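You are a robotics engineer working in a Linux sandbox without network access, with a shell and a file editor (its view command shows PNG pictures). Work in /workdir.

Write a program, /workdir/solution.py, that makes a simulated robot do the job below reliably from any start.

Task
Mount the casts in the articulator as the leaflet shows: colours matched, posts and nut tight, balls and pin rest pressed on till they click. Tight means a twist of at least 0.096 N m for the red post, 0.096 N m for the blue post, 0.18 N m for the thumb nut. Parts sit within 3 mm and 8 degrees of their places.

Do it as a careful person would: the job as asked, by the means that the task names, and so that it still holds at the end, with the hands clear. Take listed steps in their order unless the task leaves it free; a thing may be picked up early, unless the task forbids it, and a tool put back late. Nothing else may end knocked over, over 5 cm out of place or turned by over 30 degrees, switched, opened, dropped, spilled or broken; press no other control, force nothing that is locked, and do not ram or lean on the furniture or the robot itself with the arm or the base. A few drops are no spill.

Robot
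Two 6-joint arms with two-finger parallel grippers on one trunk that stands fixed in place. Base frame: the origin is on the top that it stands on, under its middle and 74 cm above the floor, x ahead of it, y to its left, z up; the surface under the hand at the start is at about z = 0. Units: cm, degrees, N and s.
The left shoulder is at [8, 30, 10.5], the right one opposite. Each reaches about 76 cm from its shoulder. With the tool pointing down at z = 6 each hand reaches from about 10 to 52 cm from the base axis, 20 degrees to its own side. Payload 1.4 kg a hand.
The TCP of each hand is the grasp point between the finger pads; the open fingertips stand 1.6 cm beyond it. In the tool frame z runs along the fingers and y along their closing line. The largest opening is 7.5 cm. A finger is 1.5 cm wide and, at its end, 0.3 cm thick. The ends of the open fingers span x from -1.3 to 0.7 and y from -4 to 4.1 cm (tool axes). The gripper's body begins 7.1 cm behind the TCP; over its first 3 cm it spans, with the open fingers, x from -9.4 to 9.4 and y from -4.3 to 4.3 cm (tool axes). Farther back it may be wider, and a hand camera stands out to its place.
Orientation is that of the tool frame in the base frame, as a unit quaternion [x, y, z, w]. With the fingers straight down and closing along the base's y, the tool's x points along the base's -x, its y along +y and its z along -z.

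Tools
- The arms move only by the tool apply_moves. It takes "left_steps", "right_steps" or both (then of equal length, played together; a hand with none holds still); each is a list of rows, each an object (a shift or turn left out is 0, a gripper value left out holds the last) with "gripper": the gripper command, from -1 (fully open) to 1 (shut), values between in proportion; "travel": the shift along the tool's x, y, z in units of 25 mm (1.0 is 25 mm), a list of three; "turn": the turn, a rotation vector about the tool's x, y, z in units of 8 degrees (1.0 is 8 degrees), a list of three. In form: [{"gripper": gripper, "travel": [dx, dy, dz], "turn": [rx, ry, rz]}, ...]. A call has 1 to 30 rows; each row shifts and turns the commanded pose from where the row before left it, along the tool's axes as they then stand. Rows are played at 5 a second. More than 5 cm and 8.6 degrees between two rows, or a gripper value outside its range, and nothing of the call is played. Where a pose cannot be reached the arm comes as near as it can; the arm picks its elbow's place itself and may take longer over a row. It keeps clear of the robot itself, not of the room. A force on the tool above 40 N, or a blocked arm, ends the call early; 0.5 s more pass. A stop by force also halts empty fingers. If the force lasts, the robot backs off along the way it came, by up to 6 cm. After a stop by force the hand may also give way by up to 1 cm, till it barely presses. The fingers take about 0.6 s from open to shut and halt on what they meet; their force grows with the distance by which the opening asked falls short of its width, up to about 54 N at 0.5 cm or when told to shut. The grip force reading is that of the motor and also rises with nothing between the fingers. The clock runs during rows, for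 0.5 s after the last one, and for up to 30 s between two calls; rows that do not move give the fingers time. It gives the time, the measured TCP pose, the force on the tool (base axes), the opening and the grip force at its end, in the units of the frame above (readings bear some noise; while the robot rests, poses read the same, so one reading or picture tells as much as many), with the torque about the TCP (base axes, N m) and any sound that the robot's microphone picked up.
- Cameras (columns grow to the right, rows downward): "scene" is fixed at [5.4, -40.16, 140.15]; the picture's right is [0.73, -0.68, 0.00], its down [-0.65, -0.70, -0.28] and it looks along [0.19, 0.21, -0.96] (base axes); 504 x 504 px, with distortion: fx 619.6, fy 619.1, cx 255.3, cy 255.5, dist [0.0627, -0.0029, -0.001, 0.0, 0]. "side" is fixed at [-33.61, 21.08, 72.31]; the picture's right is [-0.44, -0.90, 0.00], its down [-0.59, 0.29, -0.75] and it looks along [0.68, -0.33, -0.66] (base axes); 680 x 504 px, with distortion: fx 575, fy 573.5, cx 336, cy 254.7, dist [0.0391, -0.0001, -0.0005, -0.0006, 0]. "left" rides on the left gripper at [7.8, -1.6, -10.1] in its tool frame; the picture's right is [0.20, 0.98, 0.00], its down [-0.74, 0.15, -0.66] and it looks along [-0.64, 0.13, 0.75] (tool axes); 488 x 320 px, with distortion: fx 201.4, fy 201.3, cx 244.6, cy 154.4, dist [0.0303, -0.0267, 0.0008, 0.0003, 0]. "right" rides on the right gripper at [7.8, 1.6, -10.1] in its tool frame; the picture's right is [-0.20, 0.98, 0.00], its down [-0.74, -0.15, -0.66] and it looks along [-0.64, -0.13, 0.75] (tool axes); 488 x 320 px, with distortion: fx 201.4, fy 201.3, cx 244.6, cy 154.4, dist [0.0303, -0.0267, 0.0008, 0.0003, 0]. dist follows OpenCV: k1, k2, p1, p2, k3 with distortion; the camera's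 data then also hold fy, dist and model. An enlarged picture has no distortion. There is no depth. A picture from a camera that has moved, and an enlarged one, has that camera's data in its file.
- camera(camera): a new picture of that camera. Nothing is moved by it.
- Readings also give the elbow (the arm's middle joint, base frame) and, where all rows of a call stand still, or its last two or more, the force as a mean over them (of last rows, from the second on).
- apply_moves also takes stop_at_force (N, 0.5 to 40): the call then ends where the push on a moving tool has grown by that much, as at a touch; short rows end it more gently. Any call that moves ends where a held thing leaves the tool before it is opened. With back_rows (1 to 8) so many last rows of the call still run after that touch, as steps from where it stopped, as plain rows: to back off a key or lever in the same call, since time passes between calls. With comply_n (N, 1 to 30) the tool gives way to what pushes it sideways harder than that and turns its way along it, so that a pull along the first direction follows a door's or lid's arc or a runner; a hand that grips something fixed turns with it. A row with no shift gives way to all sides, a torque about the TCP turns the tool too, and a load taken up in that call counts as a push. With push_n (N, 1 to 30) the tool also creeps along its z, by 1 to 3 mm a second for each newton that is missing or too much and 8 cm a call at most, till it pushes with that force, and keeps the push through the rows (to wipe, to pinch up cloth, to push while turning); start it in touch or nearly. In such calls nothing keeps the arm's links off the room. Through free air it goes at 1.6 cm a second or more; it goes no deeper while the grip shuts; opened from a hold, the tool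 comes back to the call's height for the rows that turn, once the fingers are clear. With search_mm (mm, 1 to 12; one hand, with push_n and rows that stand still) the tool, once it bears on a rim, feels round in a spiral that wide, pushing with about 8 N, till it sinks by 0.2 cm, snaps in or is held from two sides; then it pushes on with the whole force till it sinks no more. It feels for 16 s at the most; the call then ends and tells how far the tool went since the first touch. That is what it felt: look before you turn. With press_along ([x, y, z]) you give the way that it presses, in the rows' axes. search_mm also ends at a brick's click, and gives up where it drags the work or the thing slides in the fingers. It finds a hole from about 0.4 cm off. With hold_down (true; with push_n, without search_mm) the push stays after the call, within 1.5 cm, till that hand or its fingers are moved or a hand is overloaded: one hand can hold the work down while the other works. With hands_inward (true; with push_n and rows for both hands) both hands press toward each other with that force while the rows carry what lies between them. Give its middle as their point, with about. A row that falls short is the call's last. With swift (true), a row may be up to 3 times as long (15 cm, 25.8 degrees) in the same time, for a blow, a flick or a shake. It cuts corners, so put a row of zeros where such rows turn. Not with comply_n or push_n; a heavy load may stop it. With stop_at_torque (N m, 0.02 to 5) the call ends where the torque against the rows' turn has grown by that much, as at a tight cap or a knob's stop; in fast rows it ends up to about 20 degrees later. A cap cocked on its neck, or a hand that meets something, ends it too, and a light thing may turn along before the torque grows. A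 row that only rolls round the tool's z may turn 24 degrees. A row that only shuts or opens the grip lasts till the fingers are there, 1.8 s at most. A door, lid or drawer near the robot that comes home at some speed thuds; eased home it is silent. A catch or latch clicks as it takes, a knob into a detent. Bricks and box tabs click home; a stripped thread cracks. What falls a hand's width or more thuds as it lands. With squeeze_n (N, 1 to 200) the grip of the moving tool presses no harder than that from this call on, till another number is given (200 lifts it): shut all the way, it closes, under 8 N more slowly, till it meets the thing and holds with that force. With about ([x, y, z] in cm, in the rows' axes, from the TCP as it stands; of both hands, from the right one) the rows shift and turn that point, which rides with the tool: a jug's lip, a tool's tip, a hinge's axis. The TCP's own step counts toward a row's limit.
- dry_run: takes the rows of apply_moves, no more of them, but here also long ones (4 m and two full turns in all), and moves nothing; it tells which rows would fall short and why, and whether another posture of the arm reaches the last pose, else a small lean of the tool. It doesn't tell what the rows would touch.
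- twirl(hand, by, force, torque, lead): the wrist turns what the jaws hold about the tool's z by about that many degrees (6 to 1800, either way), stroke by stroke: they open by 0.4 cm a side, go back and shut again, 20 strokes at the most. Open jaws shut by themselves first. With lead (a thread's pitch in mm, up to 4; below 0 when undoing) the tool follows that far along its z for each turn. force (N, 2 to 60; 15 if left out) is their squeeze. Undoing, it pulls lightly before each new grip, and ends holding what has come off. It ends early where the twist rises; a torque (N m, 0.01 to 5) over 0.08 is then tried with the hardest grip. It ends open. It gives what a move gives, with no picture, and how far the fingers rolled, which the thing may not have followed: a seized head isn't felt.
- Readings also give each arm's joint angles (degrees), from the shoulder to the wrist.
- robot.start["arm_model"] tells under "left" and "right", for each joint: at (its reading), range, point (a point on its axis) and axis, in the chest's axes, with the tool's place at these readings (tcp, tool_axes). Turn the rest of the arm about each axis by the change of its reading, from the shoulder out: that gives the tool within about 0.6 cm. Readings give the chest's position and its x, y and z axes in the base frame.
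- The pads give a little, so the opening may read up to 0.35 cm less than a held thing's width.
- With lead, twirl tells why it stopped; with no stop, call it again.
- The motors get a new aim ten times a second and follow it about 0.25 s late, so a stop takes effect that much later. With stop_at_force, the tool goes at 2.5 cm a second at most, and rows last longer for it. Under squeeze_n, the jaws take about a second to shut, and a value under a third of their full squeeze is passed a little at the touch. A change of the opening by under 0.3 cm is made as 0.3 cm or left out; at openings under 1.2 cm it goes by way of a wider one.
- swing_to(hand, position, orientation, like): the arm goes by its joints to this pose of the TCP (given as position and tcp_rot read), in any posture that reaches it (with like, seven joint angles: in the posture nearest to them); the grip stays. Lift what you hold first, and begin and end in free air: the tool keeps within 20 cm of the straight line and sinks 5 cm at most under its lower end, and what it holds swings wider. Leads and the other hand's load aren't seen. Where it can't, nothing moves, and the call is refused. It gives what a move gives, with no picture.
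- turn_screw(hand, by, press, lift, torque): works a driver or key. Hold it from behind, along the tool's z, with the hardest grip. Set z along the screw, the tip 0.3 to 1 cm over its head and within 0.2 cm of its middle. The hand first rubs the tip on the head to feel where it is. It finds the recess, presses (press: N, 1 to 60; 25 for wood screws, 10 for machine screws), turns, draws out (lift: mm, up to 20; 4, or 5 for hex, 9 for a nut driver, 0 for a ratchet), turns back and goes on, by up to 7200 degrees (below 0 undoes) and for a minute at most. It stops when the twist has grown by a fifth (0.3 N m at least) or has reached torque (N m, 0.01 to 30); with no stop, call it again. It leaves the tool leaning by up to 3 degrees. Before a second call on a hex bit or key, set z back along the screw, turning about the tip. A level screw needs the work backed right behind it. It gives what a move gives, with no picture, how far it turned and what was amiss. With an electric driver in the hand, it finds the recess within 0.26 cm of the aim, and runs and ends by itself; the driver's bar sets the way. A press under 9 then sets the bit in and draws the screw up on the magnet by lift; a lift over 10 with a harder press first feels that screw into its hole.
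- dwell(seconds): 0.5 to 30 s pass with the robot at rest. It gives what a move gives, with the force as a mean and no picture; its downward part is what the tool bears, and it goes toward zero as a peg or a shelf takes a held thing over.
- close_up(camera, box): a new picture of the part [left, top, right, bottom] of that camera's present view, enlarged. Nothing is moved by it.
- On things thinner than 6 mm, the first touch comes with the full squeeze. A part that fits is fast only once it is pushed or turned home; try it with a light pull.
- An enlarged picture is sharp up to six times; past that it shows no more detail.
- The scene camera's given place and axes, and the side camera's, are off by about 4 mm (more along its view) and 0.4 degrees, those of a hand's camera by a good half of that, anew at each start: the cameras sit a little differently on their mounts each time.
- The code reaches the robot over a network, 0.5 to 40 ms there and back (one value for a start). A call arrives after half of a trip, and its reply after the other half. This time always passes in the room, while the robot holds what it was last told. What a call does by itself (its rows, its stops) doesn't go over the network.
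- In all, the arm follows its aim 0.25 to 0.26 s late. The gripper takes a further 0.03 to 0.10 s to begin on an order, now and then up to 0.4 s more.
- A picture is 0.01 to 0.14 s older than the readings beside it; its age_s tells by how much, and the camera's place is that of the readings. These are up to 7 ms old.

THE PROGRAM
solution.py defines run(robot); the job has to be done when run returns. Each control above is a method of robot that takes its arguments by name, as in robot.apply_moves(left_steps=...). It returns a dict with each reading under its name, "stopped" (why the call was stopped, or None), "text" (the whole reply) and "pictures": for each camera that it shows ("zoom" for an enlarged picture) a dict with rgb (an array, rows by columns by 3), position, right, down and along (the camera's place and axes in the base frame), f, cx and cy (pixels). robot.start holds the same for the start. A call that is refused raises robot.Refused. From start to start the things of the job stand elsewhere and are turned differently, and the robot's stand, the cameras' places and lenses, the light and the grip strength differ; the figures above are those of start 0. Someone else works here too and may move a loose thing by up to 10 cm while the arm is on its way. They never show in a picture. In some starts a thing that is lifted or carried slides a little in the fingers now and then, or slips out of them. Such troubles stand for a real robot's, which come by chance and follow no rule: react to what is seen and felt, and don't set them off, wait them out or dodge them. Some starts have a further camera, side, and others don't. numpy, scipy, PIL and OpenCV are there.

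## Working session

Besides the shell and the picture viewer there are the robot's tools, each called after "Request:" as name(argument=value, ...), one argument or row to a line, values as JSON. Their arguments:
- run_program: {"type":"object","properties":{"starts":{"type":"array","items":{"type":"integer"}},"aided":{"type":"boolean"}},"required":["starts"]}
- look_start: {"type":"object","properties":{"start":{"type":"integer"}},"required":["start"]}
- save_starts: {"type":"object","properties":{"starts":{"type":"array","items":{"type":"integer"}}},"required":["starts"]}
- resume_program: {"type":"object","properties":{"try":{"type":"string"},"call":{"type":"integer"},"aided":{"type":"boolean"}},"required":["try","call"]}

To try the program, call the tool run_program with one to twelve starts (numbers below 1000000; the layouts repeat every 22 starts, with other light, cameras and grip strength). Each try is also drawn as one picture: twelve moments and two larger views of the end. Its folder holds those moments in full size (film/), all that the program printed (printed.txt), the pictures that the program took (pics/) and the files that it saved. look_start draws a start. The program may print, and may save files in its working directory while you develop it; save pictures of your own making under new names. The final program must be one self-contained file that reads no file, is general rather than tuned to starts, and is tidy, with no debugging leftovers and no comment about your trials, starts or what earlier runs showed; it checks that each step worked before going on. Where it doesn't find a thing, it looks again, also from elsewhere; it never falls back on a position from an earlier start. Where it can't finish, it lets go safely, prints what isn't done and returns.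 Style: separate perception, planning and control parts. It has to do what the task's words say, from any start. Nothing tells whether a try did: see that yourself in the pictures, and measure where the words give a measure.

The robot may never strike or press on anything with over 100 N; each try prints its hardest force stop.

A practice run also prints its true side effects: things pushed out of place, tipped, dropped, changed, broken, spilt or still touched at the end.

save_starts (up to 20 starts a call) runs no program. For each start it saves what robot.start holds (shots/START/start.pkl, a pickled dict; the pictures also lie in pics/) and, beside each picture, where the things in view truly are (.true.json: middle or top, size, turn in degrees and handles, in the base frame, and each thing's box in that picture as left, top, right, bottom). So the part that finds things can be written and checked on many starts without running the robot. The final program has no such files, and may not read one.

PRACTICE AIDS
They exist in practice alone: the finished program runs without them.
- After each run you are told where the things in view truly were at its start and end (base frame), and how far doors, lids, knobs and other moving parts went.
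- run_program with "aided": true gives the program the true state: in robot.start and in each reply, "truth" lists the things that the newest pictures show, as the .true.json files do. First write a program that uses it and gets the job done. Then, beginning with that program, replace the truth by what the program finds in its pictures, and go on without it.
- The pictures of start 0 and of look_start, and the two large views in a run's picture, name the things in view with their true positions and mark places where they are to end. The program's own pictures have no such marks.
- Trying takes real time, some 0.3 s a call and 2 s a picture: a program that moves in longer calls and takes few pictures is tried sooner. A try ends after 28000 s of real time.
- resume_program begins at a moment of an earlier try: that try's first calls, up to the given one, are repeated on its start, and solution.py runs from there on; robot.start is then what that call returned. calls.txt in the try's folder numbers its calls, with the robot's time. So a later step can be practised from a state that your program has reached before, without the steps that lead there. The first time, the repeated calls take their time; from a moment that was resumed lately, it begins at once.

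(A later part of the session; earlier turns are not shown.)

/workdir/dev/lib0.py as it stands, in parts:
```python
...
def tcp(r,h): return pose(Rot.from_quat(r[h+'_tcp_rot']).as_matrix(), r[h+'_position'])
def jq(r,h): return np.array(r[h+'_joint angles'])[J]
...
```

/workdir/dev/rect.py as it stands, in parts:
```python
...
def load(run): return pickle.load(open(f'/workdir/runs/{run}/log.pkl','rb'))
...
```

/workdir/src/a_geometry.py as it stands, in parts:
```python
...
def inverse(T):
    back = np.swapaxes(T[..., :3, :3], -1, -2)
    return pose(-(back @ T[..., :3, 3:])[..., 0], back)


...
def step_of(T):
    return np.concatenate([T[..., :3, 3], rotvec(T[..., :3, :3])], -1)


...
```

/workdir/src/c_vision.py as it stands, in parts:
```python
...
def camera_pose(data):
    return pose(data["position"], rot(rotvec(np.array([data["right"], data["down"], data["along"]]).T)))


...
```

```bash
cd /workdir && cat dev/lib0.py dev/lib1.py dev/env.py dev/mkobs.py dev/rect.py solution.py; ls runs/008_start1 runs/008_start1/* | head -40; cat shots/1/pics/000_scene.true.json | head -c 3000
```

```text
"""exploration helpers"""
import numpy as np, pickle, cv2
from scipy.spatial.transform import Rotation as Rot
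def rv(v): return Rot.from_rotvec(v).as_matrix()
def logr(R): return Rot.from_matrix(R).as_rotvec()
def pose(R=np.eye(3), p=(0,0,0)):
    T=np.eye(4); T[:3,:3]=R; T[:3,3]=p; return T
def inv(T):
    o=np.eye(4); o[:3,:3]=T[:3,:3].T; o[:3,3]=-T[:3,:3].T@T[:3,3]; return o
def rz(a): return rv([0,0,np.radians(a)])
def ry(a): return rv([0,np.radians(a),0])
def rx(a): return rv([np.radians(a),0,0])
DOWN=np.diag([-1.,1,-1])
J=[0,1,3,4,5,6]
class Kin:
    def __init__(s, m, chest):
        s.q0=np.array(m['at'])[J]; s.rng=np.array(m['range'])[J]
        s.P=np.array(m['point'])[J]+chest; s.A=np.array(m['axis'])[J]; s.A/=np.linalg.norm(s.A,axis=1)[:,None]
        U,_,Vt=np.linalg.svd(np.array(m['tool_axes']).T)
        s.T0=pose(U@Vt, np.array(m['tcp'])+chest)
    def chain(s,q):
        T=np.eye(4); out=[]
        for i in range(6):
            out.append((T[:3,:3]@s.P[i]+T[:3,3], T[:3,:3]@s.A[i]))
            R=rv(s.A[i]*np.radians(q[i]-s.q0[i])); T=T@pose(R,s.P[i]-R@s.P[i])
        return T@s.T0,out
    def fk(s,q): return s.chain(q)[0]
    def ik(s,T,q=None,it=60):
        q=s.q0.copy() if q is None else np.array(q,float)
        for k in range(it):
            F,c=s.chain(q)
            e=np.r_[T[:3,3]-F[:3,3], 20*logr(T[:3,:3]@F[:3,:3].T)]
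            if np.abs(e).max()<1e-3: return q,True
            Jm=np.array([np.r_[np.cross(a,F[:3,3]-p),20*a] for p,a in c]).T
            d=np.degrees(np.linalg.solve(Jm.T@Jm+.05*np.eye(6),Jm.T@e)); d*=min(1,20/np.abs(d).max())
            q=np.clip(q+d,s.rng[:,0],s.rng[:,1])
        return q,False
def tcp(r,h): return pose(Rot.from_quat(r[h+'_tcp_rot']).as_matrix(), r[h+'_position'])
def jq(r,h): return np.array(r[h+'_joint angles'])[J]
class Bot:
    def __init__(s,robot):
        s.robot=robot; s.r=robot.start; s.log=[]
        s.kin={h:Kin(robot.start['arm_model'][h],np.array(robot.start['chest position'])) for h in('left','right')}
        s.cmd={h:tcp(s.r,h) for h in s.kin}
    def call(s,name,**k):
        r=getattr(s.robot,name)(**k)
        if 'left_position' in r: s.r=r
        extra={a:b for a,b in r.items() if not(a.startswith(('left_','right_','chest')) or a in('text','pictures','time_s','truth') or 'joints allow' in a or b is None)}
        if extra and name not in('camera','close_up'): print('   ',name,extra)
        return r
    def rows(s,A,B,step=3.,ang=6.,grip=None):
        w=logr(A[:3,:3].T@B[:3,:3]); d=B[:3,3]-A[:3,3]
        n=int(max(1,np.ceil(np.linalg.norm(d)/step),np.ceil(np.degrees(np.linalg.norm(w))/ang)))
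        out=[]
        for i in range(n):
            R=A[:3,:3]@rv(w*i/n)
            row={'travel':(R.T@d/n/2.5).tolist(),'turn':(np.degrees(w)/n/8).tolist()}
            if grip is not None: row['gripper']=grip
            out.append(row)
        return out
    def go(s,h,T,step=3.,ang=6.,grip=None,**k):
        rows=s.rows(s.cmd[h],T,step,ang,grip)
        for i in range(0,len(rows),30):
            r=s.call('apply_moves',**{h+'_steps':rows[i:i+30]},**k)
        s.cmd[h]=T.copy(); return r
    def err(s,h):
        M=tcp(s.r,h); C=s.cmd[h]
        return (M[:3,3]-C[:3,3]).round(2), np.degrees(logr(M[:3,:3]@C[:3,:3].T)).round(1)
    def snap(s,cam,box=None,tag=''):
        r=s.call('camera',camera=cam) if box is None else s.call('close_up',camera=cam,box=[float(x) for x in box])
        p=r['pictures'][cam if box is None else 'zoom']
        s.log.append(dict(tag=tag,cam=cam,pic=p,read={k:v for k,v in s.r.items() if k not in('pictures','text')},truth=r.get('truth')))
        return p
    def save(s): pickle.dump(s.log,open('log.pkl','wb'))
def proj(p,X):
    X=np.asarray(X,float)-p['position']; z=X@p['along']
    return np.stack([p['f']*(X@p['right'])/z+p['cx'], p['f']*(X@p['down'])/z+p['cy']],-1)
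"""exploration with planner, truth based"""
import pickle, time
for f in ('a_geometry','d_kinematics','e_room'): exec(open(f'/workdir/src/{f}.py').read())
from lib0 import Bot, tcp, jq, proj
def truth_room(things, extra=()):
    boxes=[('mast',pose((0,0,40)),(4,4,40),4),('mastfoot',pose((0,0,5)),(6.5,6.5,6),6.5)]
    for t in things:
        s=np.array(t['size'])/2
        if t['tilt']>45: s=np.array([1.4,1.4,.9])
        g=2 if t['name']=='leaflet' else 0
        boxes.append((t['name'],flat_pose(*t['centre'][:2],t['yaw']*DEG,t['centre'][2]),s+g,0))
    return Room(boxes+list(extra))
class Mover(Bot):
    def __init__(s,robot,things):
        super().__init__(robot); st=robot.start
        s.ch={h:Chain(st['arm_model'][h],np.array(st['chest position'])) for h in s.kin}
        s.things=things; s.rng=np.random.default_rng(1)
    def balls(s,h,q,opening=7.5):
        c=s.ch[h]; L=c.links(q); out=[]
        for k,b in link_balls(c)+[(None,hand_balls(opening,1 if h=='right' else -1))]:
            T=L[5]@c.tool if k is None else L[k]
            P=carry(T,b[:,:3]); out.append(np.concatenate([P,np.broadcast_to(b[:,3:],P.shape[:-1]+(1,))],-1))
        return np.concatenate(out,-2)
    def room(s,h):
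        o='left' if h=='right' else 'right'
        B=s.balls(o,jq(s.r,o)*DEG); B=B[B[:,3]>1.1]
        ex=[('other',pose(b[:3]),(b[3]+1,)*3,b[3]+1) for b in B]
        ex+=[('foot',pose(c.foot+(0,0,5)),(5.5,5.5,8),5.5) for k,c in s.ch.items() if k==o]
        return truth_room(s.things,ex)
    def clear(s,h,room):
        c=s.ch[h]; own=Room([('foot',pose(c.foot+(0,0,5)),(6,6,9),6)])
        def f(q):
            B=s.balls(h,q)
            return np.minimum(room.clearance(B),own.clearance(B[:,15:]))
        return f
    def route(s,h,q1,margin=2.5):
        c=s.ch[h]; q0=c.solve(s.cmd[h])[0]; f=s.clear(h,s.room(h))
        def draw(r):
            lo=np.minimum(q0,q1)-.6; hi=np.maximum(q0,q1)+.6
            return np.clip(r.uniform(lo,hi,(400,6)),c.limits[:,0]+.05,c.limits[:,1]-.05)
        R=find_route(q0,q1,f,draw,margin)
        if R is None: return False
        qs=np.vstack([joint_way(a,b,4)[1:] for a,b in zip(R,R[1:])]); rows=[]; A=s.cmd[h]
        for T in c.forward(qs):
            rows+=s.rows(A,T,4.5,8); A=T
        for i in range(0,len(rows),30): s.call('apply_moves',**{h+'_steps':rows[i:i+30]})
        s.cmd[h]=A
        d,a=gap(A,tcp(s.r,h))
        if d>1.2 or a>4*DEG: print('off',d,a/DEG); s.cmd[h]=tcp(s.r,h)
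        return True
    def zoom(s,h,X,rad,tag):
        T=tcp(s.r,h); p0=s.robot.start['pictures'][h]; T0=tcp(s.robot.start,h)
        C=T@inverse(T0)@pose(p0['position'],np.array([p0['right'],p0['down'],p0['along']]).T)
        x=point(inverse(C),X); c=x[:2]/x[2]*p0['f']+(p0['cx'],p0['cy']); r=max(320/12,p0['f']*rad/x[2]); r=min(r,159)
        w=r*488/320; c=np.clip(c,(w,r),(488-w,320-r))
        return s.snap(h,[c[0]-w,c[1]-r,c[0]+w,c[1]+r],tag)
    def viewpose(s,h,X,dist=(5,9),n=600):
        c=s.ch[h]; r=s.rng; az=np.arctan2(*(X-c.foot)[1::-1])
        R=rot(az*Z)@rot(np.c_[r.uniform(-25,25,n),-r.uniform(-10,45,n),np.zeros(n)]*DEG)@DOWN@rot(r.uniform(-110,110,(n,1))*DEG*Z)
        off=np.c_[r.uniform(1,4,n),r.uniform(-1,1,n),r.uniform(*dist,n)]
        T=pose(X-(R@off[...,None])[...,0],R); q,sl=c.solve(T); q=q[sl>.08]
        if not len(q): return None
        q=q[s.clear(h,s.room(h))(q)>2.5]
        return q[0] if len(q) else None
import pickle,time,sys
for f in ('a_geometry','b_shapes','c_vision','d_kinematics','e_room'): exec(compile(open(f'/workdir/src/{f}.py').read(),f'/workdir/src/{f}.py','exec'))
exec(open('/workdir/dev/dims.py').read())
from rect import load,tile,out
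from lib0 import tcp,jq
np.set_printoptions(precision=3,suppress=True,linewidth=200)
def finger(side,w,g=.15):
    rings=[]
    for z,left,th in((-4.7,-9.4,2.4),(1.6,-1.0,.3)):
        y=sorted((side*(w/2-g),side*(w/2+th+g))); rings.append(level(rectangle(left-g,.55+g,*y),z+(g if z>0 else 0)))
    return Solid(np.array(rings),'black',False)
def hand(w,g=.3): return Shape([finger(1,w,g),finger(-1,w,g),prism(rectangle(-9.4,1,-6.5,6.5),-8,-4.5,'black')])
def draw(pic,items,others=(),up=2):
    im=cv2.resize(pic.rgb[:,:,::-1].astype(np.uint8),None,fx=up,fy=up,interpolation=cv2.INTER_CUBIC)
    for k,(s,T) in enumerate(items):
        o=visible_outline(pic,s,T,items[:k]+items[k+1:]+list(others))
        for p,r in zip(o.pixels,o.rim):
            cv2.circle(im,tuple(np.round(((p+.5)*up-.5)*16).astype(int)),10,(0,255,0) if r else (0,255,255),-1,cv2.LINE_AA,4)
    return im
exec(open('env.py').read())
SH={n:make(n) for n in D}
rng=np.random.default_rng(0)
obs=[]
def multi(pic,shape,T,cov,others,n):
    best=None; L=np.linalg.cholesky(cov+1e-12*np.eye(6))
    for i in range(n):
        f=fit_shapes(pic,[shape],[T@nudge(L@rng.normal(size=6)*.8*(i>0))],cov,others)[0]
        if best is None or f.match>best.match: best=f
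    return best
for run in ('008_start1','008_start23','006_start4','006_start9','006_start15'):
  last=None
  for i,e in enumerate(load(run)):
    if e['tag']=='basedetail':
        pic=Picture(e['pic']); H=[(hand(7.5),inverse(pic.read_pose)@tcp(e['read'],e['cam']))]
        f=fit_shapes(pic,[SH['base']],[last],np.diag([.05]*3+[.3*DEG]*3)**2,H)[0]
        obs.append(dict(n='base',pic=e['pic'],T=f.pose,H=H[0][1],cam=e['cam'],run=run,m=f.match,i=i,other=[],detail=1)); continue
    if e['tag'] not in NAMES: continue
    TT={t['name']:t for t in e['truth']}
    tags=[e['tag']]+(['parts board'] if e['tag']=='blue post' else [])
    if 'blue post' in TT and 'red post' in TT:
        a,b=np.array(TT['red post']['centre']),np.array(TT['blue post']['centre'])
        TT['parts board']=dict(centre=[b[0],b[1],2.1],yaw=TT['blue post']['yaw'],tilt=0)
    for tag in tags:
      if tag not in TT: continue
      n=NAMES[tag]
      pic=Picture(e['pic']); W=truth_pose(TT[tag],SH[n]); C=inverse(pic.read_pose); T=C@W
      wrist=e['cam'] in('left','right')
      A=adjoint(inverse(T)); cov=A@np.diag([.6]*3+[3*DEG]*3 if wrist else [.5]*3+[.4*DEG]*3)**2@A.T
      H=[(hand(7.5),C@tcp(e['read'],e['cam']))] if wrist else []
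      f=multi(pic,SH[n],T,cov,H,10 if wrist else 2); 
      if n=='base': last=f.pose
      obs.append(dict(n=n,pic=e['pic'],T=f.pose,H=H[0][1] if H else None,cam=e['cam'],run=run,m=f.match,i=i,W=W,read=e['read']))
pickle.dump(obs,open('obs.pkl','wb'))
for n in D: print(n,np.round([o['m'] for o in obs if o['n']==n],2))
from lib0 import *
def load(run): return pickle.load(open(f'/workdir/runs/{run}/log.pkl','rb'))
def rect(p,T,xr,yr,ppc=60,grid=1,plane='xy',off=0):
    xs=np.arange(xr[0],xr[1],1/ppc); ys=np.arange(yr[1],yr[0],-1/ppc)
    X,Y=np.meshgrid(xs,ys); Z=np.full_like(X,off)
    L={'xy':(X,Y,Z),'xz':(X,Z,Y),'yz':(Z,X,Y)}[plane]
    P=np.stack(L,-1)@T[:3,:3].T+T[:3,3]
    uv=proj(p,P).astype(np.float32)
    im=cv2.remap(np.ascontiguousarray(p['rgb'][:,:,::-1]),uv[...,0]-.5,uv[...,1]-.5,cv2.INTER_CUBIC)
    for x in np.arange(np.ceil(xr[0]/grid)*grid,xr[1],grid):
        for y in np.arange(np.ceil(yr[0]/grid)*grid,yr[1],grid):
            u=int(round((x-xr[0])*ppc)); v=int(round((yr[1]-y)*ppc))
            cv2.circle(im,(u,v),1 if (abs(x)+abs(y))>1e-6 else 3,(0,255,255),-1)
    return im
def tile(ims,n):
    h=max(i.shape[0] for i in ims); w=max(i.shape[1] for i in ims)
    ims=[cv2.copyMakeBorder(i,0,h-i.shape[0],0,w-i.shape[1],0) for i in ims]
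    while len(ims)%n: ims.append(np.zeros_like(ims[0]))
    return np.vstack([np.hstack(ims[i:i+n]) for i in range(0,len(ims),n)])
def out(im,name='m1'): cv2.imwrite(f'/workdir/pics/{name}.png',im)
def truthT(e,name=None):
    t=[t for t in e['truth'] if t['name']==(name or e['tag'])][0]
    return pose(rz(t['yaw']),t['centre'][:2]+[0])
import sys; sys.path.insert(0,'/workdir/dev')
from lib1 import *
def run(robot):
    b=Mover(robot,robot.start['truth'])
    T={t['name']:t for t in robot.start['truth']}
    plan={'left':[('articulator base',8),('cross beam',3),('upper arm',4),('blue post',5),('incisal pin',3),('blue hinge ball',3),('pin rest',3)],
          'right':[('articulator base',8),('green mounting plate',4),('lower cast',5),('wax bite',4),('upper cast',5),('orange mounting plate',4),('thumb nut',3),('red hinge ball',2)]}
    for h in plan:
        home=jq(b.r,h)*DEG
        for n,k in plan[h]:
            Xc=np.array(T[n]['centre']); rad=.5*np.linalg.norm(T[n]['size'])+1.2
            for i in range(k):
                q=b.viewpose(h,Xc,(4,11))
                if q is None or not b.route(h,q): print('no view',n); continue
                b.call('dwell',seconds=.5)
                b.zoom(h,Xc,rad,n); b.snap(h,None,'full')
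                if n=='articulator base':
                    B=flat_pose(*Xc[:2],T[n]['yaw']*DEG)
                    b.zoom(h,point(B,[(5.5,6.5,2),(-5.5,6.5,2),(0,.8,2),(0,-6,2)][i%4]),3,'basedetail')
        b.route(h,home)
    b.save()
runs/008_start1/calls.txt
runs/008_start1/film.png
runs/008_start1/log.pkl
runs/008_start1/printed.txt
runs/008_start1/solution.py

runs/008_start1:
calls.txt
film
film.png
log.pkl
pics
printed.txt
solution.py

runs/008_start1/film:
00_0s.png
01_23s.png
02_43s.png
03_63s.png
04_84s.png
05_102s.png
06_126s.png
07_151s.png
08_179s.png
09_213s.png
10_254s.png
11_290s.png

runs/008_start1/pics:
000_left.json
000_left.png
000_right.json
000_right.png
000_scene.json
000_scene.png
000_side.json
000_side.png
004_zoom.json
004_zoom.png
{"time_s": 0.0, "things": [{"name": "articulator base", "centre": [32.7, -0.8, 1.4], "size": [14.8, 16.3, 2.7], "yaw": 96.0, "tilt": 0, "foot_top_z": [0.0, 2.7], "box": [182, 219, 251, 288]}, {"name": "cross beam", "centre": [28.2, 21.1, 0.5], "size": [13.6, 2.2, 1.0], "yaw": -78.0, "tilt": 0, "foot_top_z": [0.0, 1.0], "box": [125, 290, 170, 336]}, {"name": "green mounting plate", "centre": [17.2, -18.0, 0.8], "size": [5.6, 5.6, 1.6], "yaw": -128.0, "tilt": 0, "foot_top_z": [0.0, 1.6], "box": [288, 244, 310, 265]}, {"name": "lower cast", "centre": [38.6, -48.4, 1.9], "size": [6.7, 5.7, 3.7], "yaw": 138.0, "tilt": 0, "foot_top_z": [0.0, 3.7], "box": [325, 126, 337, 143]}, {"name": "wax bite", "centre": [50.6, -42.9, 0.5], "size": [6.7, 5.3, 1.0], "yaw": 151.0, "tilt": 0, "foot_top_z": [0.0, 1.1]}, {"name": "upper cast", "centre": [44.1, -28.0, 2.2], "size": [6.7, 5.7, 4.3], "yaw": -92.0, "tilt": 0, "foot_top_z": [0.0, 4.3], "box": [252, 144, 277, 168]}, {"name": "orange mounting plate", "centre": [33.4, -38.1, 1.5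], "size": [5.6, 5.6, 3.0], "yaw": -140.0, "tilt": 0, "foot_top_z": [0.0, 3.0], "box": [308, 157, 330, 177]}, {"name": "upper arm", "centre": [46.5, 21.9, 0.8], "size": [13.6, 15.0, 1.6], "yaw": -41.0, "tilt": 0, "foot_top_z": [0.0, 1.6], "box": [70, 230, 136, 283]}, {"name": "incisal pin", "centre": [15.8, 11.7, 7.0], "size": [1.4, 1.4, 11.6], "yaw": -108.0, "tilt": 2, "foot_top_z": [1.2, 12.8], "box": [199, 320, 209, 328]}, {"name": "red post", "centre": [19.1, 21.5, 5.2], "size": [1.8, 1.8, 8.8], "yaw": -108.0, "tilt": 0, "foot_top_z": [0.8, 9.6], "box": [158, 336, 171, 347]}, {"name": "red hinge ball", "centre": [36.5, -22.6, 0.9], "size": [1.8, 1.8, 2.6], "yaw": -3.0, "tilt": 90, "foot_top_z": [0.0, 1.8], "box": [264, 185, 273, 195]}, {"name": "blue post", "centre": [17.4, 16.5, 5.2], "size": [1.8, 1.8, 8.8], "yaw": -108.0, "tilt": 0, "foot_top_z": [0.8, 9.6], "box": [180, 328, 192, 340]}, {"name": "blue hinge ball", "centre": [22.1, 42.6, 0.9], "size": [1.8, 1.8, 2.6], "yaw": 128.0, "tilt": 90, "foot_top_z": [0.0, 1.8], "box": [79, 385, 89, 395]}, {"name": "pin rest", "centre": [45.5, 7.5, 0.6], "size": [3.0, 3.0, 1.2], "yaw": -103.0, "tilt": 0, "foot_top_z": [0.0, 1.2], "box": [149, 222, 162, 235]}, {"name": "thumb nut", "centre": [41.1, -20.3, 0.8], "size": [2.8, 2.8, 1.6], "yaw": -77.0, "tilt": 0, "foot_top_z": [0.0, 1.6], "box": [245, 175, 256, 187]}, {"name": "leaflet", "centre": [58.4, -11.0, 13.3], "size": [42.0, 19.3, 26.5], "yaw": -90.0, "tilt": 0, "foot_top_z": [0.0, 26.5], "box": [68, 27, 264, 225]}]}
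```

View /workdir/start0/pics/000_scene.png

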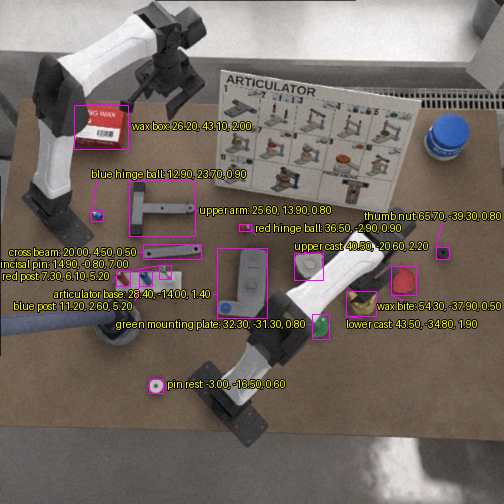

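View /workdir/start0/pics/000_side.png

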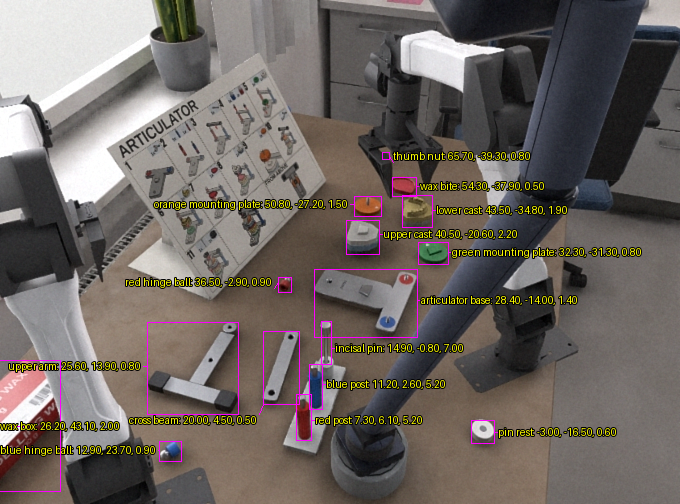

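```bash
cd /workdir && ls pics runs/003_start0/pics runs/004_start1/pics runs/005_start0/pics runs/007_start14/pics | grep -v json | tr '\n' ' '; python3 - <<'E'
import json,glob,numpy as np
for n in [0,1,2,3,4,5,50,51,8,9,10,11,12,13,14,15,16,17,18,19,20,21]:
    t=json.load(open(f'/workdir/shots/{n}/pics/000_scene.true.json'))['things']
    d={x['name']:x for x in t}
    s=f'{n:2d} '
    for k in ['articulator base','cross beam','green mounting plate','lower cast','wax bite','upper cast','orange mounting plate','upper arm','blue post','red hinge ball','blue hinge ball','pin rest','thumb nut','leaflet']:
        if k in d: s+=f"{k.split()[0][:3]}{k.split()[-1][:1]}({d[k]['centre'][0]:.0f},{d[k]['centre'][1]:.0f}"+(f",{d[k]['yaw']:.0f}°" if k in('articulator base','leaflet') else '')+") "
    print(s)
E
```

```text
pics: m1.png  runs/003_start0/pics: 000_left.png 000_right.png 000_scene.png 000_side.png 001_zoom.png 002_zoom.png 003_zoom.png 004_zoom.png 005_zoom.png 006_zoom.png 007_zoom.png 008_zoom.png 009_zoom.png 010_zoom.png 011_zoom.png 012_zoom.png 013_zoom.png 014_zoom.png 015_zoom.png  runs/004_start1/pics: 000_left.png 000_right.png 000_scene.png 000_side.png 004_left.png 005_zoom.png  runs/005_start0/pics: 000_left.png 000_right.png 000_scene.png 000_side.png  runs/007_start14/pics: 000_left.png 000_right.png 000_scene.png 000_side.png 005_zoom.png 006_zoom.png 007_left.png 010_zoom.png 011_zoom.png 012_left.png 016_zoom.png 017_zoom.png 018_left.png 022_zoom.png 023_zoom.png 024_left.png 028_zoom.png 029_zoom.png 030_left.png  0 artb(28,-14,133°) crob(20,4) grep(32,-31) lowc(44,-35) waxb(54,-38) uppc(40,-21) orap(51,-27) uppa(26,14) blup(11,3) redb(36,-3) blub(13,24) pinr(-3,-16) thun(66,-39) 
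 1 artb(33,-1,96°) crob(28,21) grep(17,-18) lowc(39,-48) waxb(51,-43) uppc(44,-28) orap(33,-38) uppa(46,22) blup(17,16) redb(36,-23) blub(22,43) pinr(46,8) thun(41,-20) leal(58,-11,-90°) 
 2 artb(35,8,-137°) crob(48,24) grep(9,-10) lowc(20,24) waxb(17,-24) uppc(19,-6) orap(13,12) uppa(32,41) blup(43,30) redb(30,-6) blub(59,24) pinr(62,33) thun(13,-16) 
 3 artb(39,11,-14°) crob(55,30) grep(18,25) lowc(15,6) waxb(21,-28) uppc(33,32) orap(16,-11) uppa(61,19) blup(48,36) redb(22,-16) blub(67,37) pinr(69,44) thun(21,-4) 
 4 artb(27,25,176°) crob(52,31) grep(18,10) lowc(6,11) waxb(3,-10) uppc(17,-4) orap(34,8) uppa(62,23) blup(47,41) redb(28,-2) blub(66,48) pinr(43,50) thun(24,-10) 
 5 artb(24,13,-169°) crob(47,26) grep(11,1) lowc(8,-8) waxb(22,-32) uppc(18,-14) orap(28,-8) uppa(67,23) blup(37,29) redb(1,-15) blub(28,30) pinr(36,43) thun(41,4) 
50 artb(34,22,-139°) crob(48,33) grep(24,34) lowc(15,15) waxb(12,-14) uppc(24,12) orap(24,-8) uppa(61,46) blup(44,38) redb(38,7) blub(48,18) pinr(29,46) thun(12,-3) 
51 artb(31,-11,39°) crob(18,6) grep(26,-32) lowc(47,-36) waxb(65,-37) uppc(47,-15) orap(41,-22) uppa(27,14) blup(10,4) redb(53,-18) blub(35,4) pinr(20,27) thun(60,-22) 
 8 artb(35,9,111°) crob(47,26) grep(25,32) lowc(12,14) waxb(10,-15) uppc(18,-4) orap(22,-12) uppa(58,19) blup(45,33) redb(12,1) blub(42,48) pinr(67,34) thun(27,-29) 
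 9 artb(23,26,140°) crob(44,31) grep(5,-14) lowc(24,-1) waxb(9,12) uppc(15,3) orap(29,11) uppa(65,29) blup(39,42) redb(14,-19) blub(37,14) pinr(52,50) thun(21,9) 
10 artb(36,11,145°) crob(48,25) grep(20,24) lowc(17,-5) waxb(8,-15) uppc(25,0) orap(11,9) uppa(62,20) blup(44,33) redb(42,-2) blub(57,34) pinr(20,32) thun(18,14) 
11 artb(36,14,76°) crob(49,31) grep(19,21) lowc(16,-14) waxb(27,-8) uppc(13,-2) orap(15,10) uppa(56,23) blup(41,40) redb(32,-25) blub(57,47) pinr(34,54) thun(12,-22) 
12 artb(30,8,-96°) crob(35,28) grep(25,-8) lowc(40,-36) waxb(38,-16) uppc(44,-6) orap(11,-4) uppa(46,30) blup(23,32) redb(35,-7) blub(9,11) pinr(41,48) thun(29,-21) 
13 artb(38,18,-93°) crob(29,41) grep(21,25) lowc(8,11) waxb(36,-24) uppc(20,14) orap(30,-6) uppa(46,43) blup(21,38) redb(45,-13) blub(38,58) pinr(24,58) thun(14,-2) 
14 artb(29,17,-141°) crob(50,26) grep(12,12) lowc(10,-9) waxb(23,-21) uppc(34,-7) orap(25,1) uppa(56,16) blup(44,32) redb(16,-6) blub(43,42) pinr(63,29) thun(37,1) 
15 artb(36,14,122°) crob(55,29) grep(18,22) lowc(26,33) waxb(16,8) uppc(27,2) orap(5,8) uppa(74,35) blup(46,42) redb(24,-8) blub(63,42) pinr(64,18) thun(24,-22) 
16 artb(20,-3,102°) crob(32,16) grep(21,-19) lowc(21,-30) waxb(30,-42) uppc(41,-11) orap(42,-21) uppa(44,20) blup(25,16) redb(34,-32) blub(39,6) pinr(36,42) thun(40,-44) 
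17 artb(33,18,-78°) crob(32,41) grep(22,1) lowc(11,-1) waxb(24,-27) uppc(44,-28) orap(38,1) uppa(44,41) blup(24,37) redb(32,-7) blub(44,55) pinr(18,26) thun(17,10) 
18 artb(21,-23,142°) crob(17,7) grep(41,-17) lowc(53,-16) waxb(45,-32) uppc(64,-34) orap(35,-3) uppa(24,17) blup(15,-1) redb(28,-33) blub(14,-10) pinr(16,29) thun(31,-15) 
19 artb(16,7,-73°) crob(33,28) grep(32,-3) lowc(39,10) waxb(49,-25) uppc(36,-12) orap(37,-35) uppa(44,26) blup(23,32) redb(18,-14) blub(46,39) pinr(45,47) thun(45,-4) 
20 artb(34,9,-59°) crob(48,24) grep(16,17) lowc(8,8) waxb(2,-17) uppc(25,-4) orap(9,-7) uppa(58,19) blup(43,35) redb(26,-18) blub(48,6) pinr(23,21) thun(22,-27) 
21 artb(37,7,20°) crob(45,26) grep(22,26) lowc(16,9) waxb(17,-30) uppc(19,-5) orap(29,-11) uppa(66,22) blup(39,36) redb(13,-18) blub(62,36) pinr(68,40) thun(14,-13) 
```

```bash
cd /workdir && python3 - <<'E'
import cv2,numpy as np,glob
ims=[cv2.imread(f) for f in sorted(glob.glob('runs/003_start0/pics/0*_zoom.png'))]
ims=[cv2.resize(i,(400,300)) for i in ims]
while len(ims)%4: ims.append(np.zeros_like(ims[0]))
cv2.imwrite('pics/m1.png',np.vstack([np.hstack(ims[i:i+4]) for i in range(0,len(ims),4)]))
E
```

```text
(no output)
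```

View /workdir/pics/m1.png

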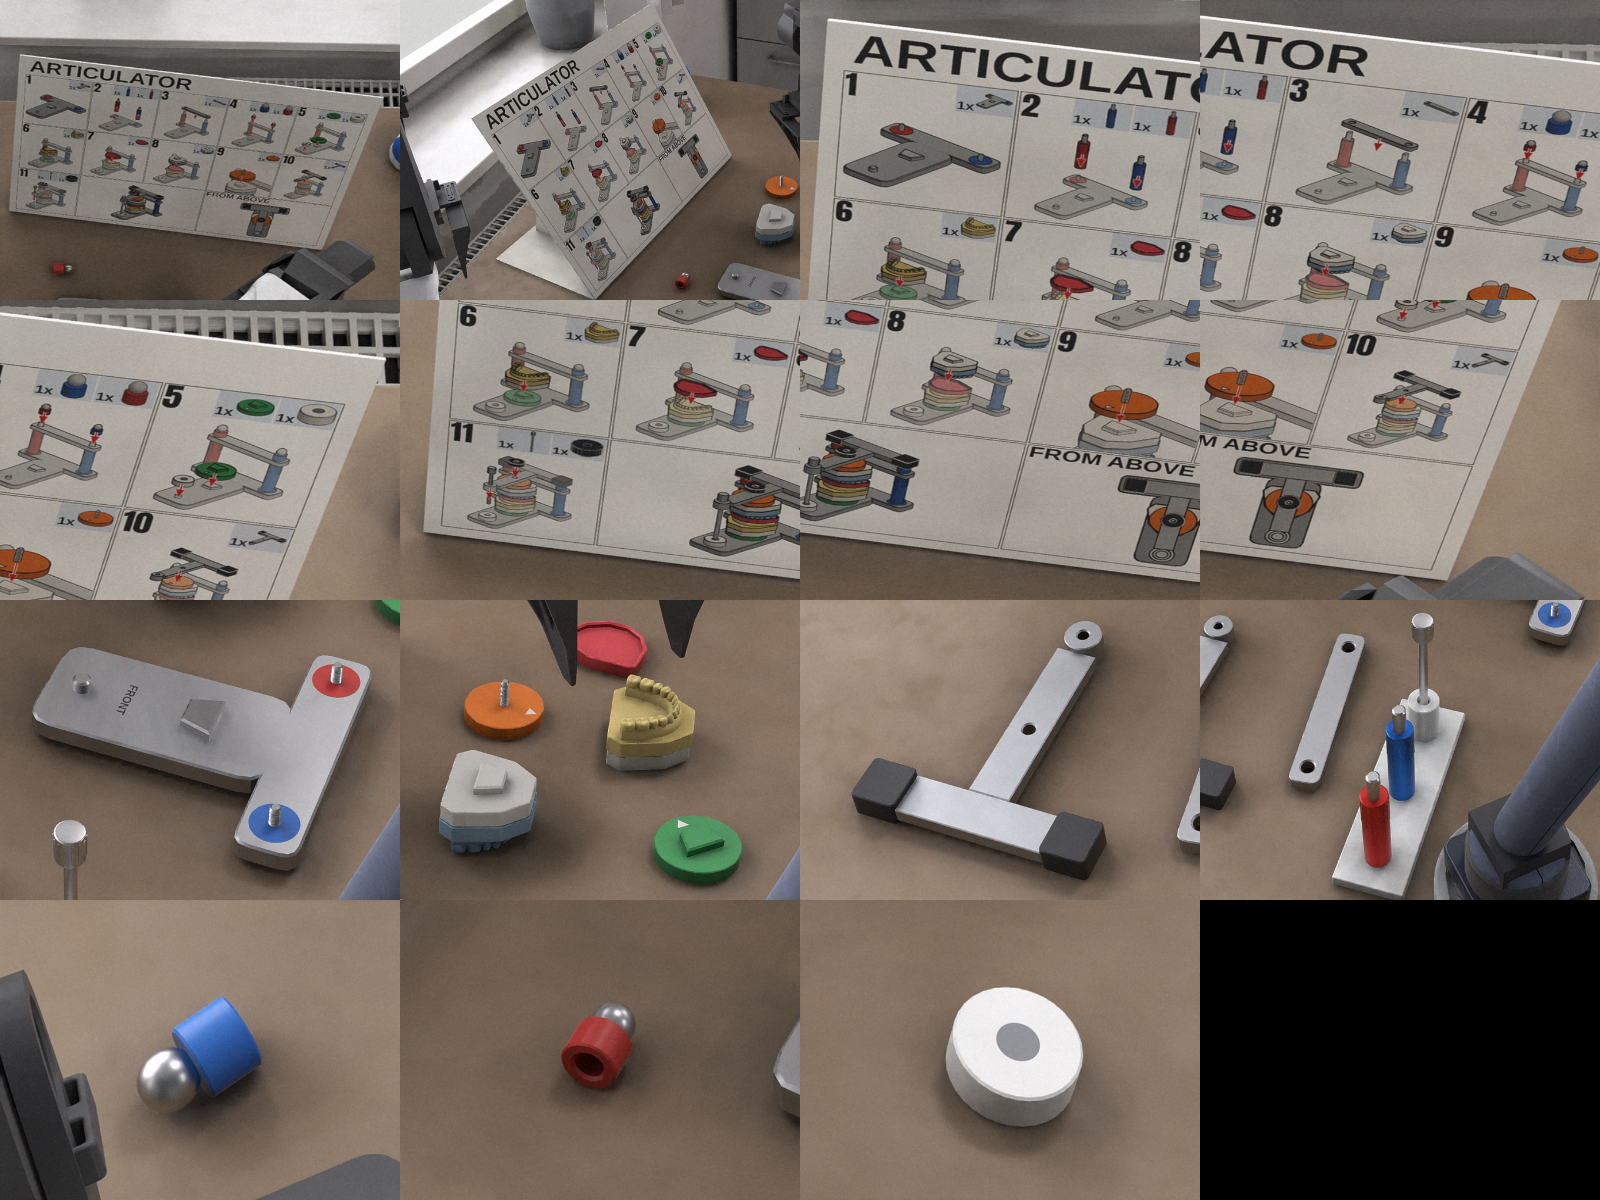

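```bash
cd /workdir/dev && cat > t5.py <<'E'
exec(open('env.py').read())
obs=pickle.load(open('obs.pkl','rb'))
for o in obs:
    if o['cam'] in('left','right') and 'W' in o and o['n'] in('base','arm','lower','upper','wax','board') and o['m']>.5:
        C=camera_pose(o['pic']); Tr=tcp(o['read'],o['cam']); M=inverse(Tr)@C
        Tt=o['W']@inverse(o['T'])@inverse(M)
        E=step_of(inverse(Tr)@Tt); R=Tr[:3,:3]
        print(o['run'][4:],o['cam'][0],o['n'][:4],'%.2f'%o['m'],'q',jq(o['read'],o['cam']).round(0),'tool',E[:3].round(2),(E[3:]/DEG).round(1),'base',(R@E[:3]).round(2),(R@E[3:]/DEG).round(1))
E
python3 t5.py | sort -s -k2,2 -k1,1
```

```text
start1 l base 0.79 q [ 62.  37.  58.  79. 108.  -2.] tool [-0.97  0.18 -0.48] [-3.9  0.1  3.8] base [ 0.42 -0.82  0.6 ] [ 3.  -3.3 -3.2]
start1 l base 0.81 q [ 56.  12. 102.  41.  91. -39.] tool [-0.91  0.46 -0.23] [-2.   3.3  4.4] base [ 0.27 -0.79  0.62] [ 4.  -3.6 -2.5]
start1 l base 0.81 q [ 42.  10. 103.  53.  93.  91.] tool [-0.14 -0.26 -0.07] [ 0.7 -3.1  3.6] base [ 0.26 -0.05  0.14] [ 2.6 -3.  -2.8]
start1 l base 0.72 q [ 26.   2. 119.  32.  66.  60.] tool [-0.18 -0.06  0.54] [-1.7 -3.3  3.6] base [ 0.29 -0.25 -0.43] [ 3.6 -3.5 -1.3]
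start1 l base 0.81 q [ 48.  20.  90.  53.  75. -44.] tool [-0.67  0.55 -0.12] [-2.2  3.5  3.9] base [ 0.5  -0.61  0.38] [ 3.4 -3.7 -2.7]
start1 l base 0.82 q [ 34.   0. 116.  27.  74.  24.] tool [-0.35 -0.27  0.37] [-3.9 -1.4  3.9] base [ 0.34 -0.47 -0.01] [ 4.2 -3.7 -0.7]
start1 l base 0.75 q [ 52.   1. 122.  17.  99.  16.] tool [-0.72 -0.08  0.12] [-3.8 -0.9  3.9] base [ 0.48 -0.4   0.39] [ 4.  -3.7 -0.4]
start1 l base 0.74 q [45. 20. 90. 62. 98. 93.] tool [ 0.01 -0.3  -0.24] [ 1.1 -3.6  4.1] base [ 0.17 -0.2   0.27] [ 2.7 -3.2 -3.6]
start1 l arm 0.86 q [ 6. 36. 64. 71. 88. 26.] tool [-0.12 -0.3  -0.19] [-2.6 -1.1  4.1] base [ 0.18 -0.23  0.24] [ 3.4 -0.4 -3.6]
start1 l arm 0.92 q [ 13. -19. 142.  16.  78. -97.] tool [-0.34  0.29 -0.14] [0.1 3.1 3.3] base [-0.03 -0.34  0.33] [ 4.1 -1.9 -0.4]
start1 l arm 0.88 q [-10.  19. 100.  51.  72.  85.] tool [-0.05  0.31  0.19] [-0.7 -2.6  4.4] base [-0.26 -0.03 -0.26] [ 3.5 -0.3 -3.8]
start1 l arm 0.90 q [  5.   0. 113.  45.  92. 101.] tool [-0.25 -0.02 -0.29] [ 0.2 -2.3  4. ] base [-0.11  0.25  0.27] [ 3.7  0.1 -2.8]
start1 l boar 0.80 q [ 37. -26. 120.  74.  77. -17.] tool [-0.55  0.33 -0.19] [-3.4  0.8  3.9] base [ 0.58 -0.18  0.29] [ 2.8 -3.4 -2.9]
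start1 l boar 0.76 q [ 44. -48. 132.  67.  75. -41.] tool [-0.37  0.66 -0.23] [-2.6  2.   3.8] base [ 0.6  -0.16  0.49] [ 2.4 -4.1 -1.5]
start1 l boar 0.63 q [ 34. -29. 119.  80.  69. -60.] tool [-0.24  0.55 -0.12] [-1.6  2.8  4. ] base [ 0.53 -0.22  0.2 ] [ 2.4 -3.3 -3.1]
start1 l boar 0.75 q [ 90. -36. 125.  73. 120.  21.] tool [-1.17  0.58 -0.35] [-3.  -1.9  3.8] base [ 0.65 -0.6   1.03] [ 1.3 -4.5 -2.4]
start1 l boar 0.76 q [  6. -12. 114.  81.  64.   4.] tool [-0.13  0.2   0.16] [-3.4 -0.7  4.1] base [ 0.12  0.1  -0.24] [ 3.  -2.5 -3.7]
start23 l base 0.73 q [ 63.  38.  58.  79. 108.  -1.] tool [-0.43  0.34 -0.53] [-4.   0.7  3.8] base [ 0.3  -0.27  0.65] [ 3.5 -3.  -3.1]
start23 l base 0.75 q [ 56.  12. 102.  40.  91. -39.] tool [-0.14  0.48 -0.28] [-2.7  3.1  4. ] base [ 0.37 -0.06  0.43] [ 3.6 -4.  -1.9]
start23 l base 0.76 q [ 42.  10. 103.  53.  93.  91.] tool [ 0.23 -0.26 -0.09] [ 0.2 -3.1  3.3] base [ 0.03 -0.33  0.14] [ 2.8 -2.6 -2.4]
start23 l base 0.68 q [ 26.   3. 119.  32.  66.  61.] tool [0.24 0.09 0.44] [-1.5 -3.4  3.6] base [-0.16 -0.29 -0.39] [ 3.5 -3.7 -1.2]
start23 l base 0.72 q [ 48.  20.  90.  52.  75. -44.] tool [ 0.05  0.89 -0.24] [-0.8  3.7  3.9] base [0.89 0.08 0.23] [ 3.7 -2.4 -3.2]
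start23 l base 0.79 q [ 34.   1. 116.  27.  74.  25.] tool [0.13 0.06 0.37] [-3.5 -1.9  3.3] base [ 0.02 -0.13 -0.37] [ 3.5 -3.8 -0.2]
start23 l base 0.73 q [ 53.   1. 122.  17. 100.  17.] tool [-0.13  0.3   0.15] [-2.4 -1.8  3.6] base [ 0.33  0.14 -0.04] [ 2.5 -3.9 -1.1]
start23 l base 0.67 q [45. 20. 90. 62. 98. 93.] tool [ 0.33 -0.34 -0.22] [ 0.6 -3.8  3.6] base [-0.01 -0.48  0.22] [ 3.1 -2.9 -3. ]
start23 l arm 0.81 q [ 6. 35. 65. 71. 88. 26.] tool [ 0.23 -0.12 -0.3 ] [-2.7 -1.   3.8] base [-0.22 -0.17  0.28] [ 3.4 -0.3 -3.3]
start23 l arm 0.89 q [ 14. -19. 142.  16.  79. -97.] tool [ 0.37  0.36 -0.25] [0.2 3.4 3.1] base [0.26 0.31 0.4 ] [ 4.3 -1.9 -0.1]
start23 l arm 0.80 q [-10.  19. 101.  50.  72.  86.] tool [0.53 0.26 0.3 ] [ 0.2 -3.5  4. ] base [-0.17 -0.61 -0.19] [ 4.2 -1.  -3. ]
start23 l arm 0.79 q [  5.   0. 113.  45.  93. 101.] tool [ 0.3  -0.5  -0.54] [-1.3 -1.8  2.5] base [ 0.29 -0.26  0.7 ] [ 2.5  1.5 -1.7]
start23 l boar 0.78 q [ 37. -26. 119.  74.  78. -16.] tool [ 0.15  0.51 -0.26] [-3.8  0.5  3.7] base [0.32 0.48 0.13] [ 2.7 -3.8 -2.6]
start23 l boar 0.71 q [ 45. -48. 132.  67.  75. -41.] tool [ 0.32  0.65 -0.33] [-3.1  1.9  3.7] base [0.6  0.47 0.22] [ 2.3 -4.5 -1.2]
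start23 l boar 0.65 q [ 34. -28. 118.  79.  69. -59.] tool [ 0.47  0.5  -0.53] [-2.3  3.1  3.6] base [0.57 0.59 0.29] [ 2.7 -3.8 -2.5]
start23 l boar 0.72 q [ 90. -36. 125.  73. 120.  20.] tool [-0.46  0.63 -0.35] [-3.8 -2.   3.3] base [0.47 0.01 0.71] [ 1.2 -5.  -1.7]
start23 l boar 0.79 q [  6. -12. 114.  81.  64.   4.] tool [ 0.32  0.4  -0.  ] [-3.3 -0.9  3.9] base [-0.32  0.38 -0.14] [ 2.9 -2.6 -3.5]
start1 r base 0.73 q [ 46.   7. 102.  50.  99.  64.] tool [ 1.33  0.77 -1.43] [-3.7  0.2  6.5] base [-1.47  0.97  1.15] [ 5.7 -0.1 -4.9]
start1 r base 0.83 q [ 26.   6. 109.  52.  71.  83.] tool [ 1.42  0.02 -1.19] [-3.4 -0.2  4.3] base [-0.88  0.64  1.5 ] [ 2.1 -1.1 -5. ]
start1 r base 0.79 q [ 65.  30.  74.  74. 102. -64.] tool [-1.16  1.14 -0.65] [ 1.6 -1.2  6.5] base [-1.71  0.24  0.3 ] [ 3.2 -0.9 -6. ]
start1 r base 0.73 q [ 52.  10. 101.  54.  85. -74.] tool [-0.93  0.54 -1.02] [ 0.6 -1.   4.7] base [-1.09  0.14  1.  ] [ 1.6  1.4 -4.4]
start1 r lowe 0.72 q [-34.  15.  94.  57.  76. -33.] tool [ 0.61 -1.06 -0.73] [ 1.1 -3.3  5.5] base [-0.78 -1.11  0.42] [ 0.8 -3.  -5.8]
start1 r lowe 0.72 q [-27.   5. 106.  56.  81. -97.] tool [ 1.67  0.24 -0.83] [ 3.4 -0.2  5.7] base [-0.94 -1.54  0.52] [ 0.7 -3.  -5.9]
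start1 r lowe 0.71 q [-43.  19.  90.  56.  62. -18.] tool [ 0.14 -1.1  -1.15] [ 0.3 -3.6  4.4] base [-0.97 -1.15  0.53] [ 0.9 -2.3 -5.1]
start1 r lowe 0.72 q [-34.   8.  99.  59.  96.  75.] tool [-1.62  0.35 -0.27] [-3.8  0.3  7. ] base [-0.29 -1.54  0.6 ] [ 0.1 -5.2 -6. ]
start1 r lowe 0.77 q [-42.  11. 101.  49.  82.  39.] tool [-1.33 -0.52 -0.65] [-3.7 -1.8  5.7] base [-0.5  -1.33  0.68] [ 0.8 -4.6 -5.3]
start1 r wax 0.72 q [-22.  13. 107.  18.  80.  10.] tool [-0.27 -0.47 -1.25] [-2.4 -4.5  4.9] base [-0.85 -0.43  0.97] [ 3.1 -5.5 -3.2]
start1 r wax 0.73 q [-31.  25.  90.  41.  69.  35.] tool [-0.64 -0.09 -0.98] [-2.6 -1.6  4.8] base [-0.28 -0.72  0.88] [ 2.5 -2.5 -4.5]
start1 r wax 0.79 q [-19.  50.  43.  78.  84. -14.] tool [ 0.47 -0.43 -0.44] [ 0.  -4.3  5.3] base [-0.58 -0.41  0.31] [ 0.7 -4.  -5.5]
start1 r wax 0.71 q [-23.  18.  97.  35.  72. -28.] tool [ 0.42 -0.4  -1.06] [ 0.6 -4.7  4.7] base [-0.86 -0.57  0.63] [ 3.  -4.2 -4.3]
start1 r uppe 0.73 q [  5. -20. 138.  19. 107.  53.] tool [-0.58  0.74 -1.24] [-3.3 -1.2  7.4] base [-0.18  0.33  1.51] [ 5.4 -4.9 -3.6]
start1 r uppe 0.75 q [ 16. -16. 133.  26.  96. -69.] tool [ 0.41 -0.11 -1.21] [ 2.8 -2.2  6.6] base [-0.67 -0.52  0.96] [ 5.6 -2.6 -4.4]
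start1 r uppe 0.74 q [  8. -12. 127.  35. 112.  83.] tool [-0.15  0.87 -1.22] [-3.8  0.8  7.4] base [0.13 0.44 1.43] [ 4.7 -5.5 -4.2]
start23 r base 0.79 q [ 46.   7. 102.  50.  98.  64.] tool [ 1.18  1.01 -1.26] [-3.8 -0.6  6.2] base [-1.2   1.16  1.1 ] [ 5.4 -1.  -4.8]
start23 r base 0.85 q [ 26.   6. 109.  52.  72.  83.] tool [ 1.08  0.2  -1.1 ] [-4.1  0.1  4.2] base [-0.53  0.51  1.37] [ 2.7 -1.5 -5. ]
start23 r base 0.81 q [ 65.  31.  73.  74. 102. -63.] tool [-1.14  1.39 -0.5 ] [ 2.2 -1.9  6.6] base [-1.86  0.06  0.14] [ 4.1 -0.9 -5.8]
start23 r base 0.79 q [ 52.  10. 100.  54.  85. -74.] tool [-0.97  0.79 -0.87] [ 1.  -1.3  4.6] base [-1.29  0.08  0.8 ] [ 2.1  1.2 -4.3]
start23 r base 0.76 q [ 69.  15.  98.  49. 121.  -7.] tool [ 0.05  1.87 -1.15] [-1.2 -2.8  7.4] base [-2.13  0.54 -0.05] [ 6.7  0.6 -4.3]
start23 r base 0.73 q [ 31.   1. 119.  24.  68.  15.] tool [ 0.49  1.78 -1.23] [-1.  -2.   4.3] base [-1.57  0.5   1.48] [ 2.9  1.2 -3.6]
start23 r lowe 0.76 q [-33.  15.  93.  57.  77. -33.] tool [ 0.42 -0.87 -0.6 ] [ 1.1 -3.7  5.3] base [-0.57 -0.91  0.38] [ 0.7 -3.4 -5.6]
start23 r lowe 0.75 q [-27.   4. 107.  56.  81. -97.] tool [ 1.58  0.39 -0.65] [ 3.6 -0.7  5.7] base [-1.   -1.4   0.34] [ 1.  -3.4 -5.8]
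start23 r lowe 0.74 q [-43.  19.  90.  56.  62. -18.] tool [-0.1  -0.93 -1.03] [-0.2 -3.9  4.4] base [-0.67 -1.07  0.59] [ 1.3 -2.8 -5. ]
start23 r lowe 0.78 q [-34.   8.  99.  59.  96.  75.] tool [-1.7   0.75 -0.22] [-3.9  0.2  6.8] base [ 0.04 -1.76  0.65] [-0.1 -5.2 -5.9]
start23 r lowe 0.77 q [-42.  11. 101.  50.  82.  39.] tool [-1.49 -0.17 -0.57] [-3.8 -2.1  5.6] base [-0.12 -1.42  0.73] [ 0.5 -4.7 -5.3]
start23 r wax 0.73 q [-22.  14. 107.  18.  80.  11.] tool [-0.5  -0.37 -1.05] [-2.9 -4.8  5.2] base [-0.52 -0.46  1.  ] [ 3.4 -6.1 -3.2]
start23 r wax 0.76 q [-30.  25.  90.  41.  69.  35.] tool [-0.58 -0.15 -0.93] [-5.5 -3.5  3.7] base [-0.32 -0.69  0.8 ] [ 1.7 -6.  -4.1]
start23 r wax 0.82 q [-19.  50.  44.  77.  84. -14.] tool [ 0.38 -0.32 -0.31] [-0.5 -5.7  5.4] base [-0.46 -0.31  0.21] [ 1.1 -5.4 -5.6]
start23 r wax 0.70 q [-23.  18.  98.  34.  72. -28.] tool [ 0.22 -0.25 -0.78] [ 0.5 -5.4  4.8] base [-0.57 -0.36  0.51] [ 3.2 -4.8 -4.2]
start23 r uppe 0.77 q [ 16. -10. 130.  31.  94. -83.] tool [ 0.39  0.14 -1.01] [ 3.5 -1.8  6.4] base [-0.57 -0.47  0.8 ] [ 5.2 -2.8 -4.7]
start23 r uppe 0.73 q [-12. -14. 138.  21.  82.  79.] tool [-0.31  1.3  -1.27] [-4.7 -0.1  5.4] base [ 0.29 -0.29  1.79] [ 3.2 -4.6 -4.4]
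start23 r uppe 0.74 q [  5. -21. 138.  19. 107.  53.] tool [-0.75  1.01 -1.06] [-3.6 -1.4  7.4] base [0.17 0.32 1.6 ] [ 5.3 -5.3 -3.6]
start23 r uppe 0.76 q [ 16. -16. 133.  27.  96. -68.] tool [ 0.27  0.05 -1.02] [ 2.8 -2.7  6.4] base [-0.68 -0.33  0.74] [ 5.8 -2.7 -3.9]
start23 r uppe 0.75 q [  8. -12. 127.  35. 112.  83.] tool [-0.29  1.13 -1.03] [-4.2  0.6  7.2] base [0.46 0.32 1.46] [ 4.5 -5.9 -3.9]
```

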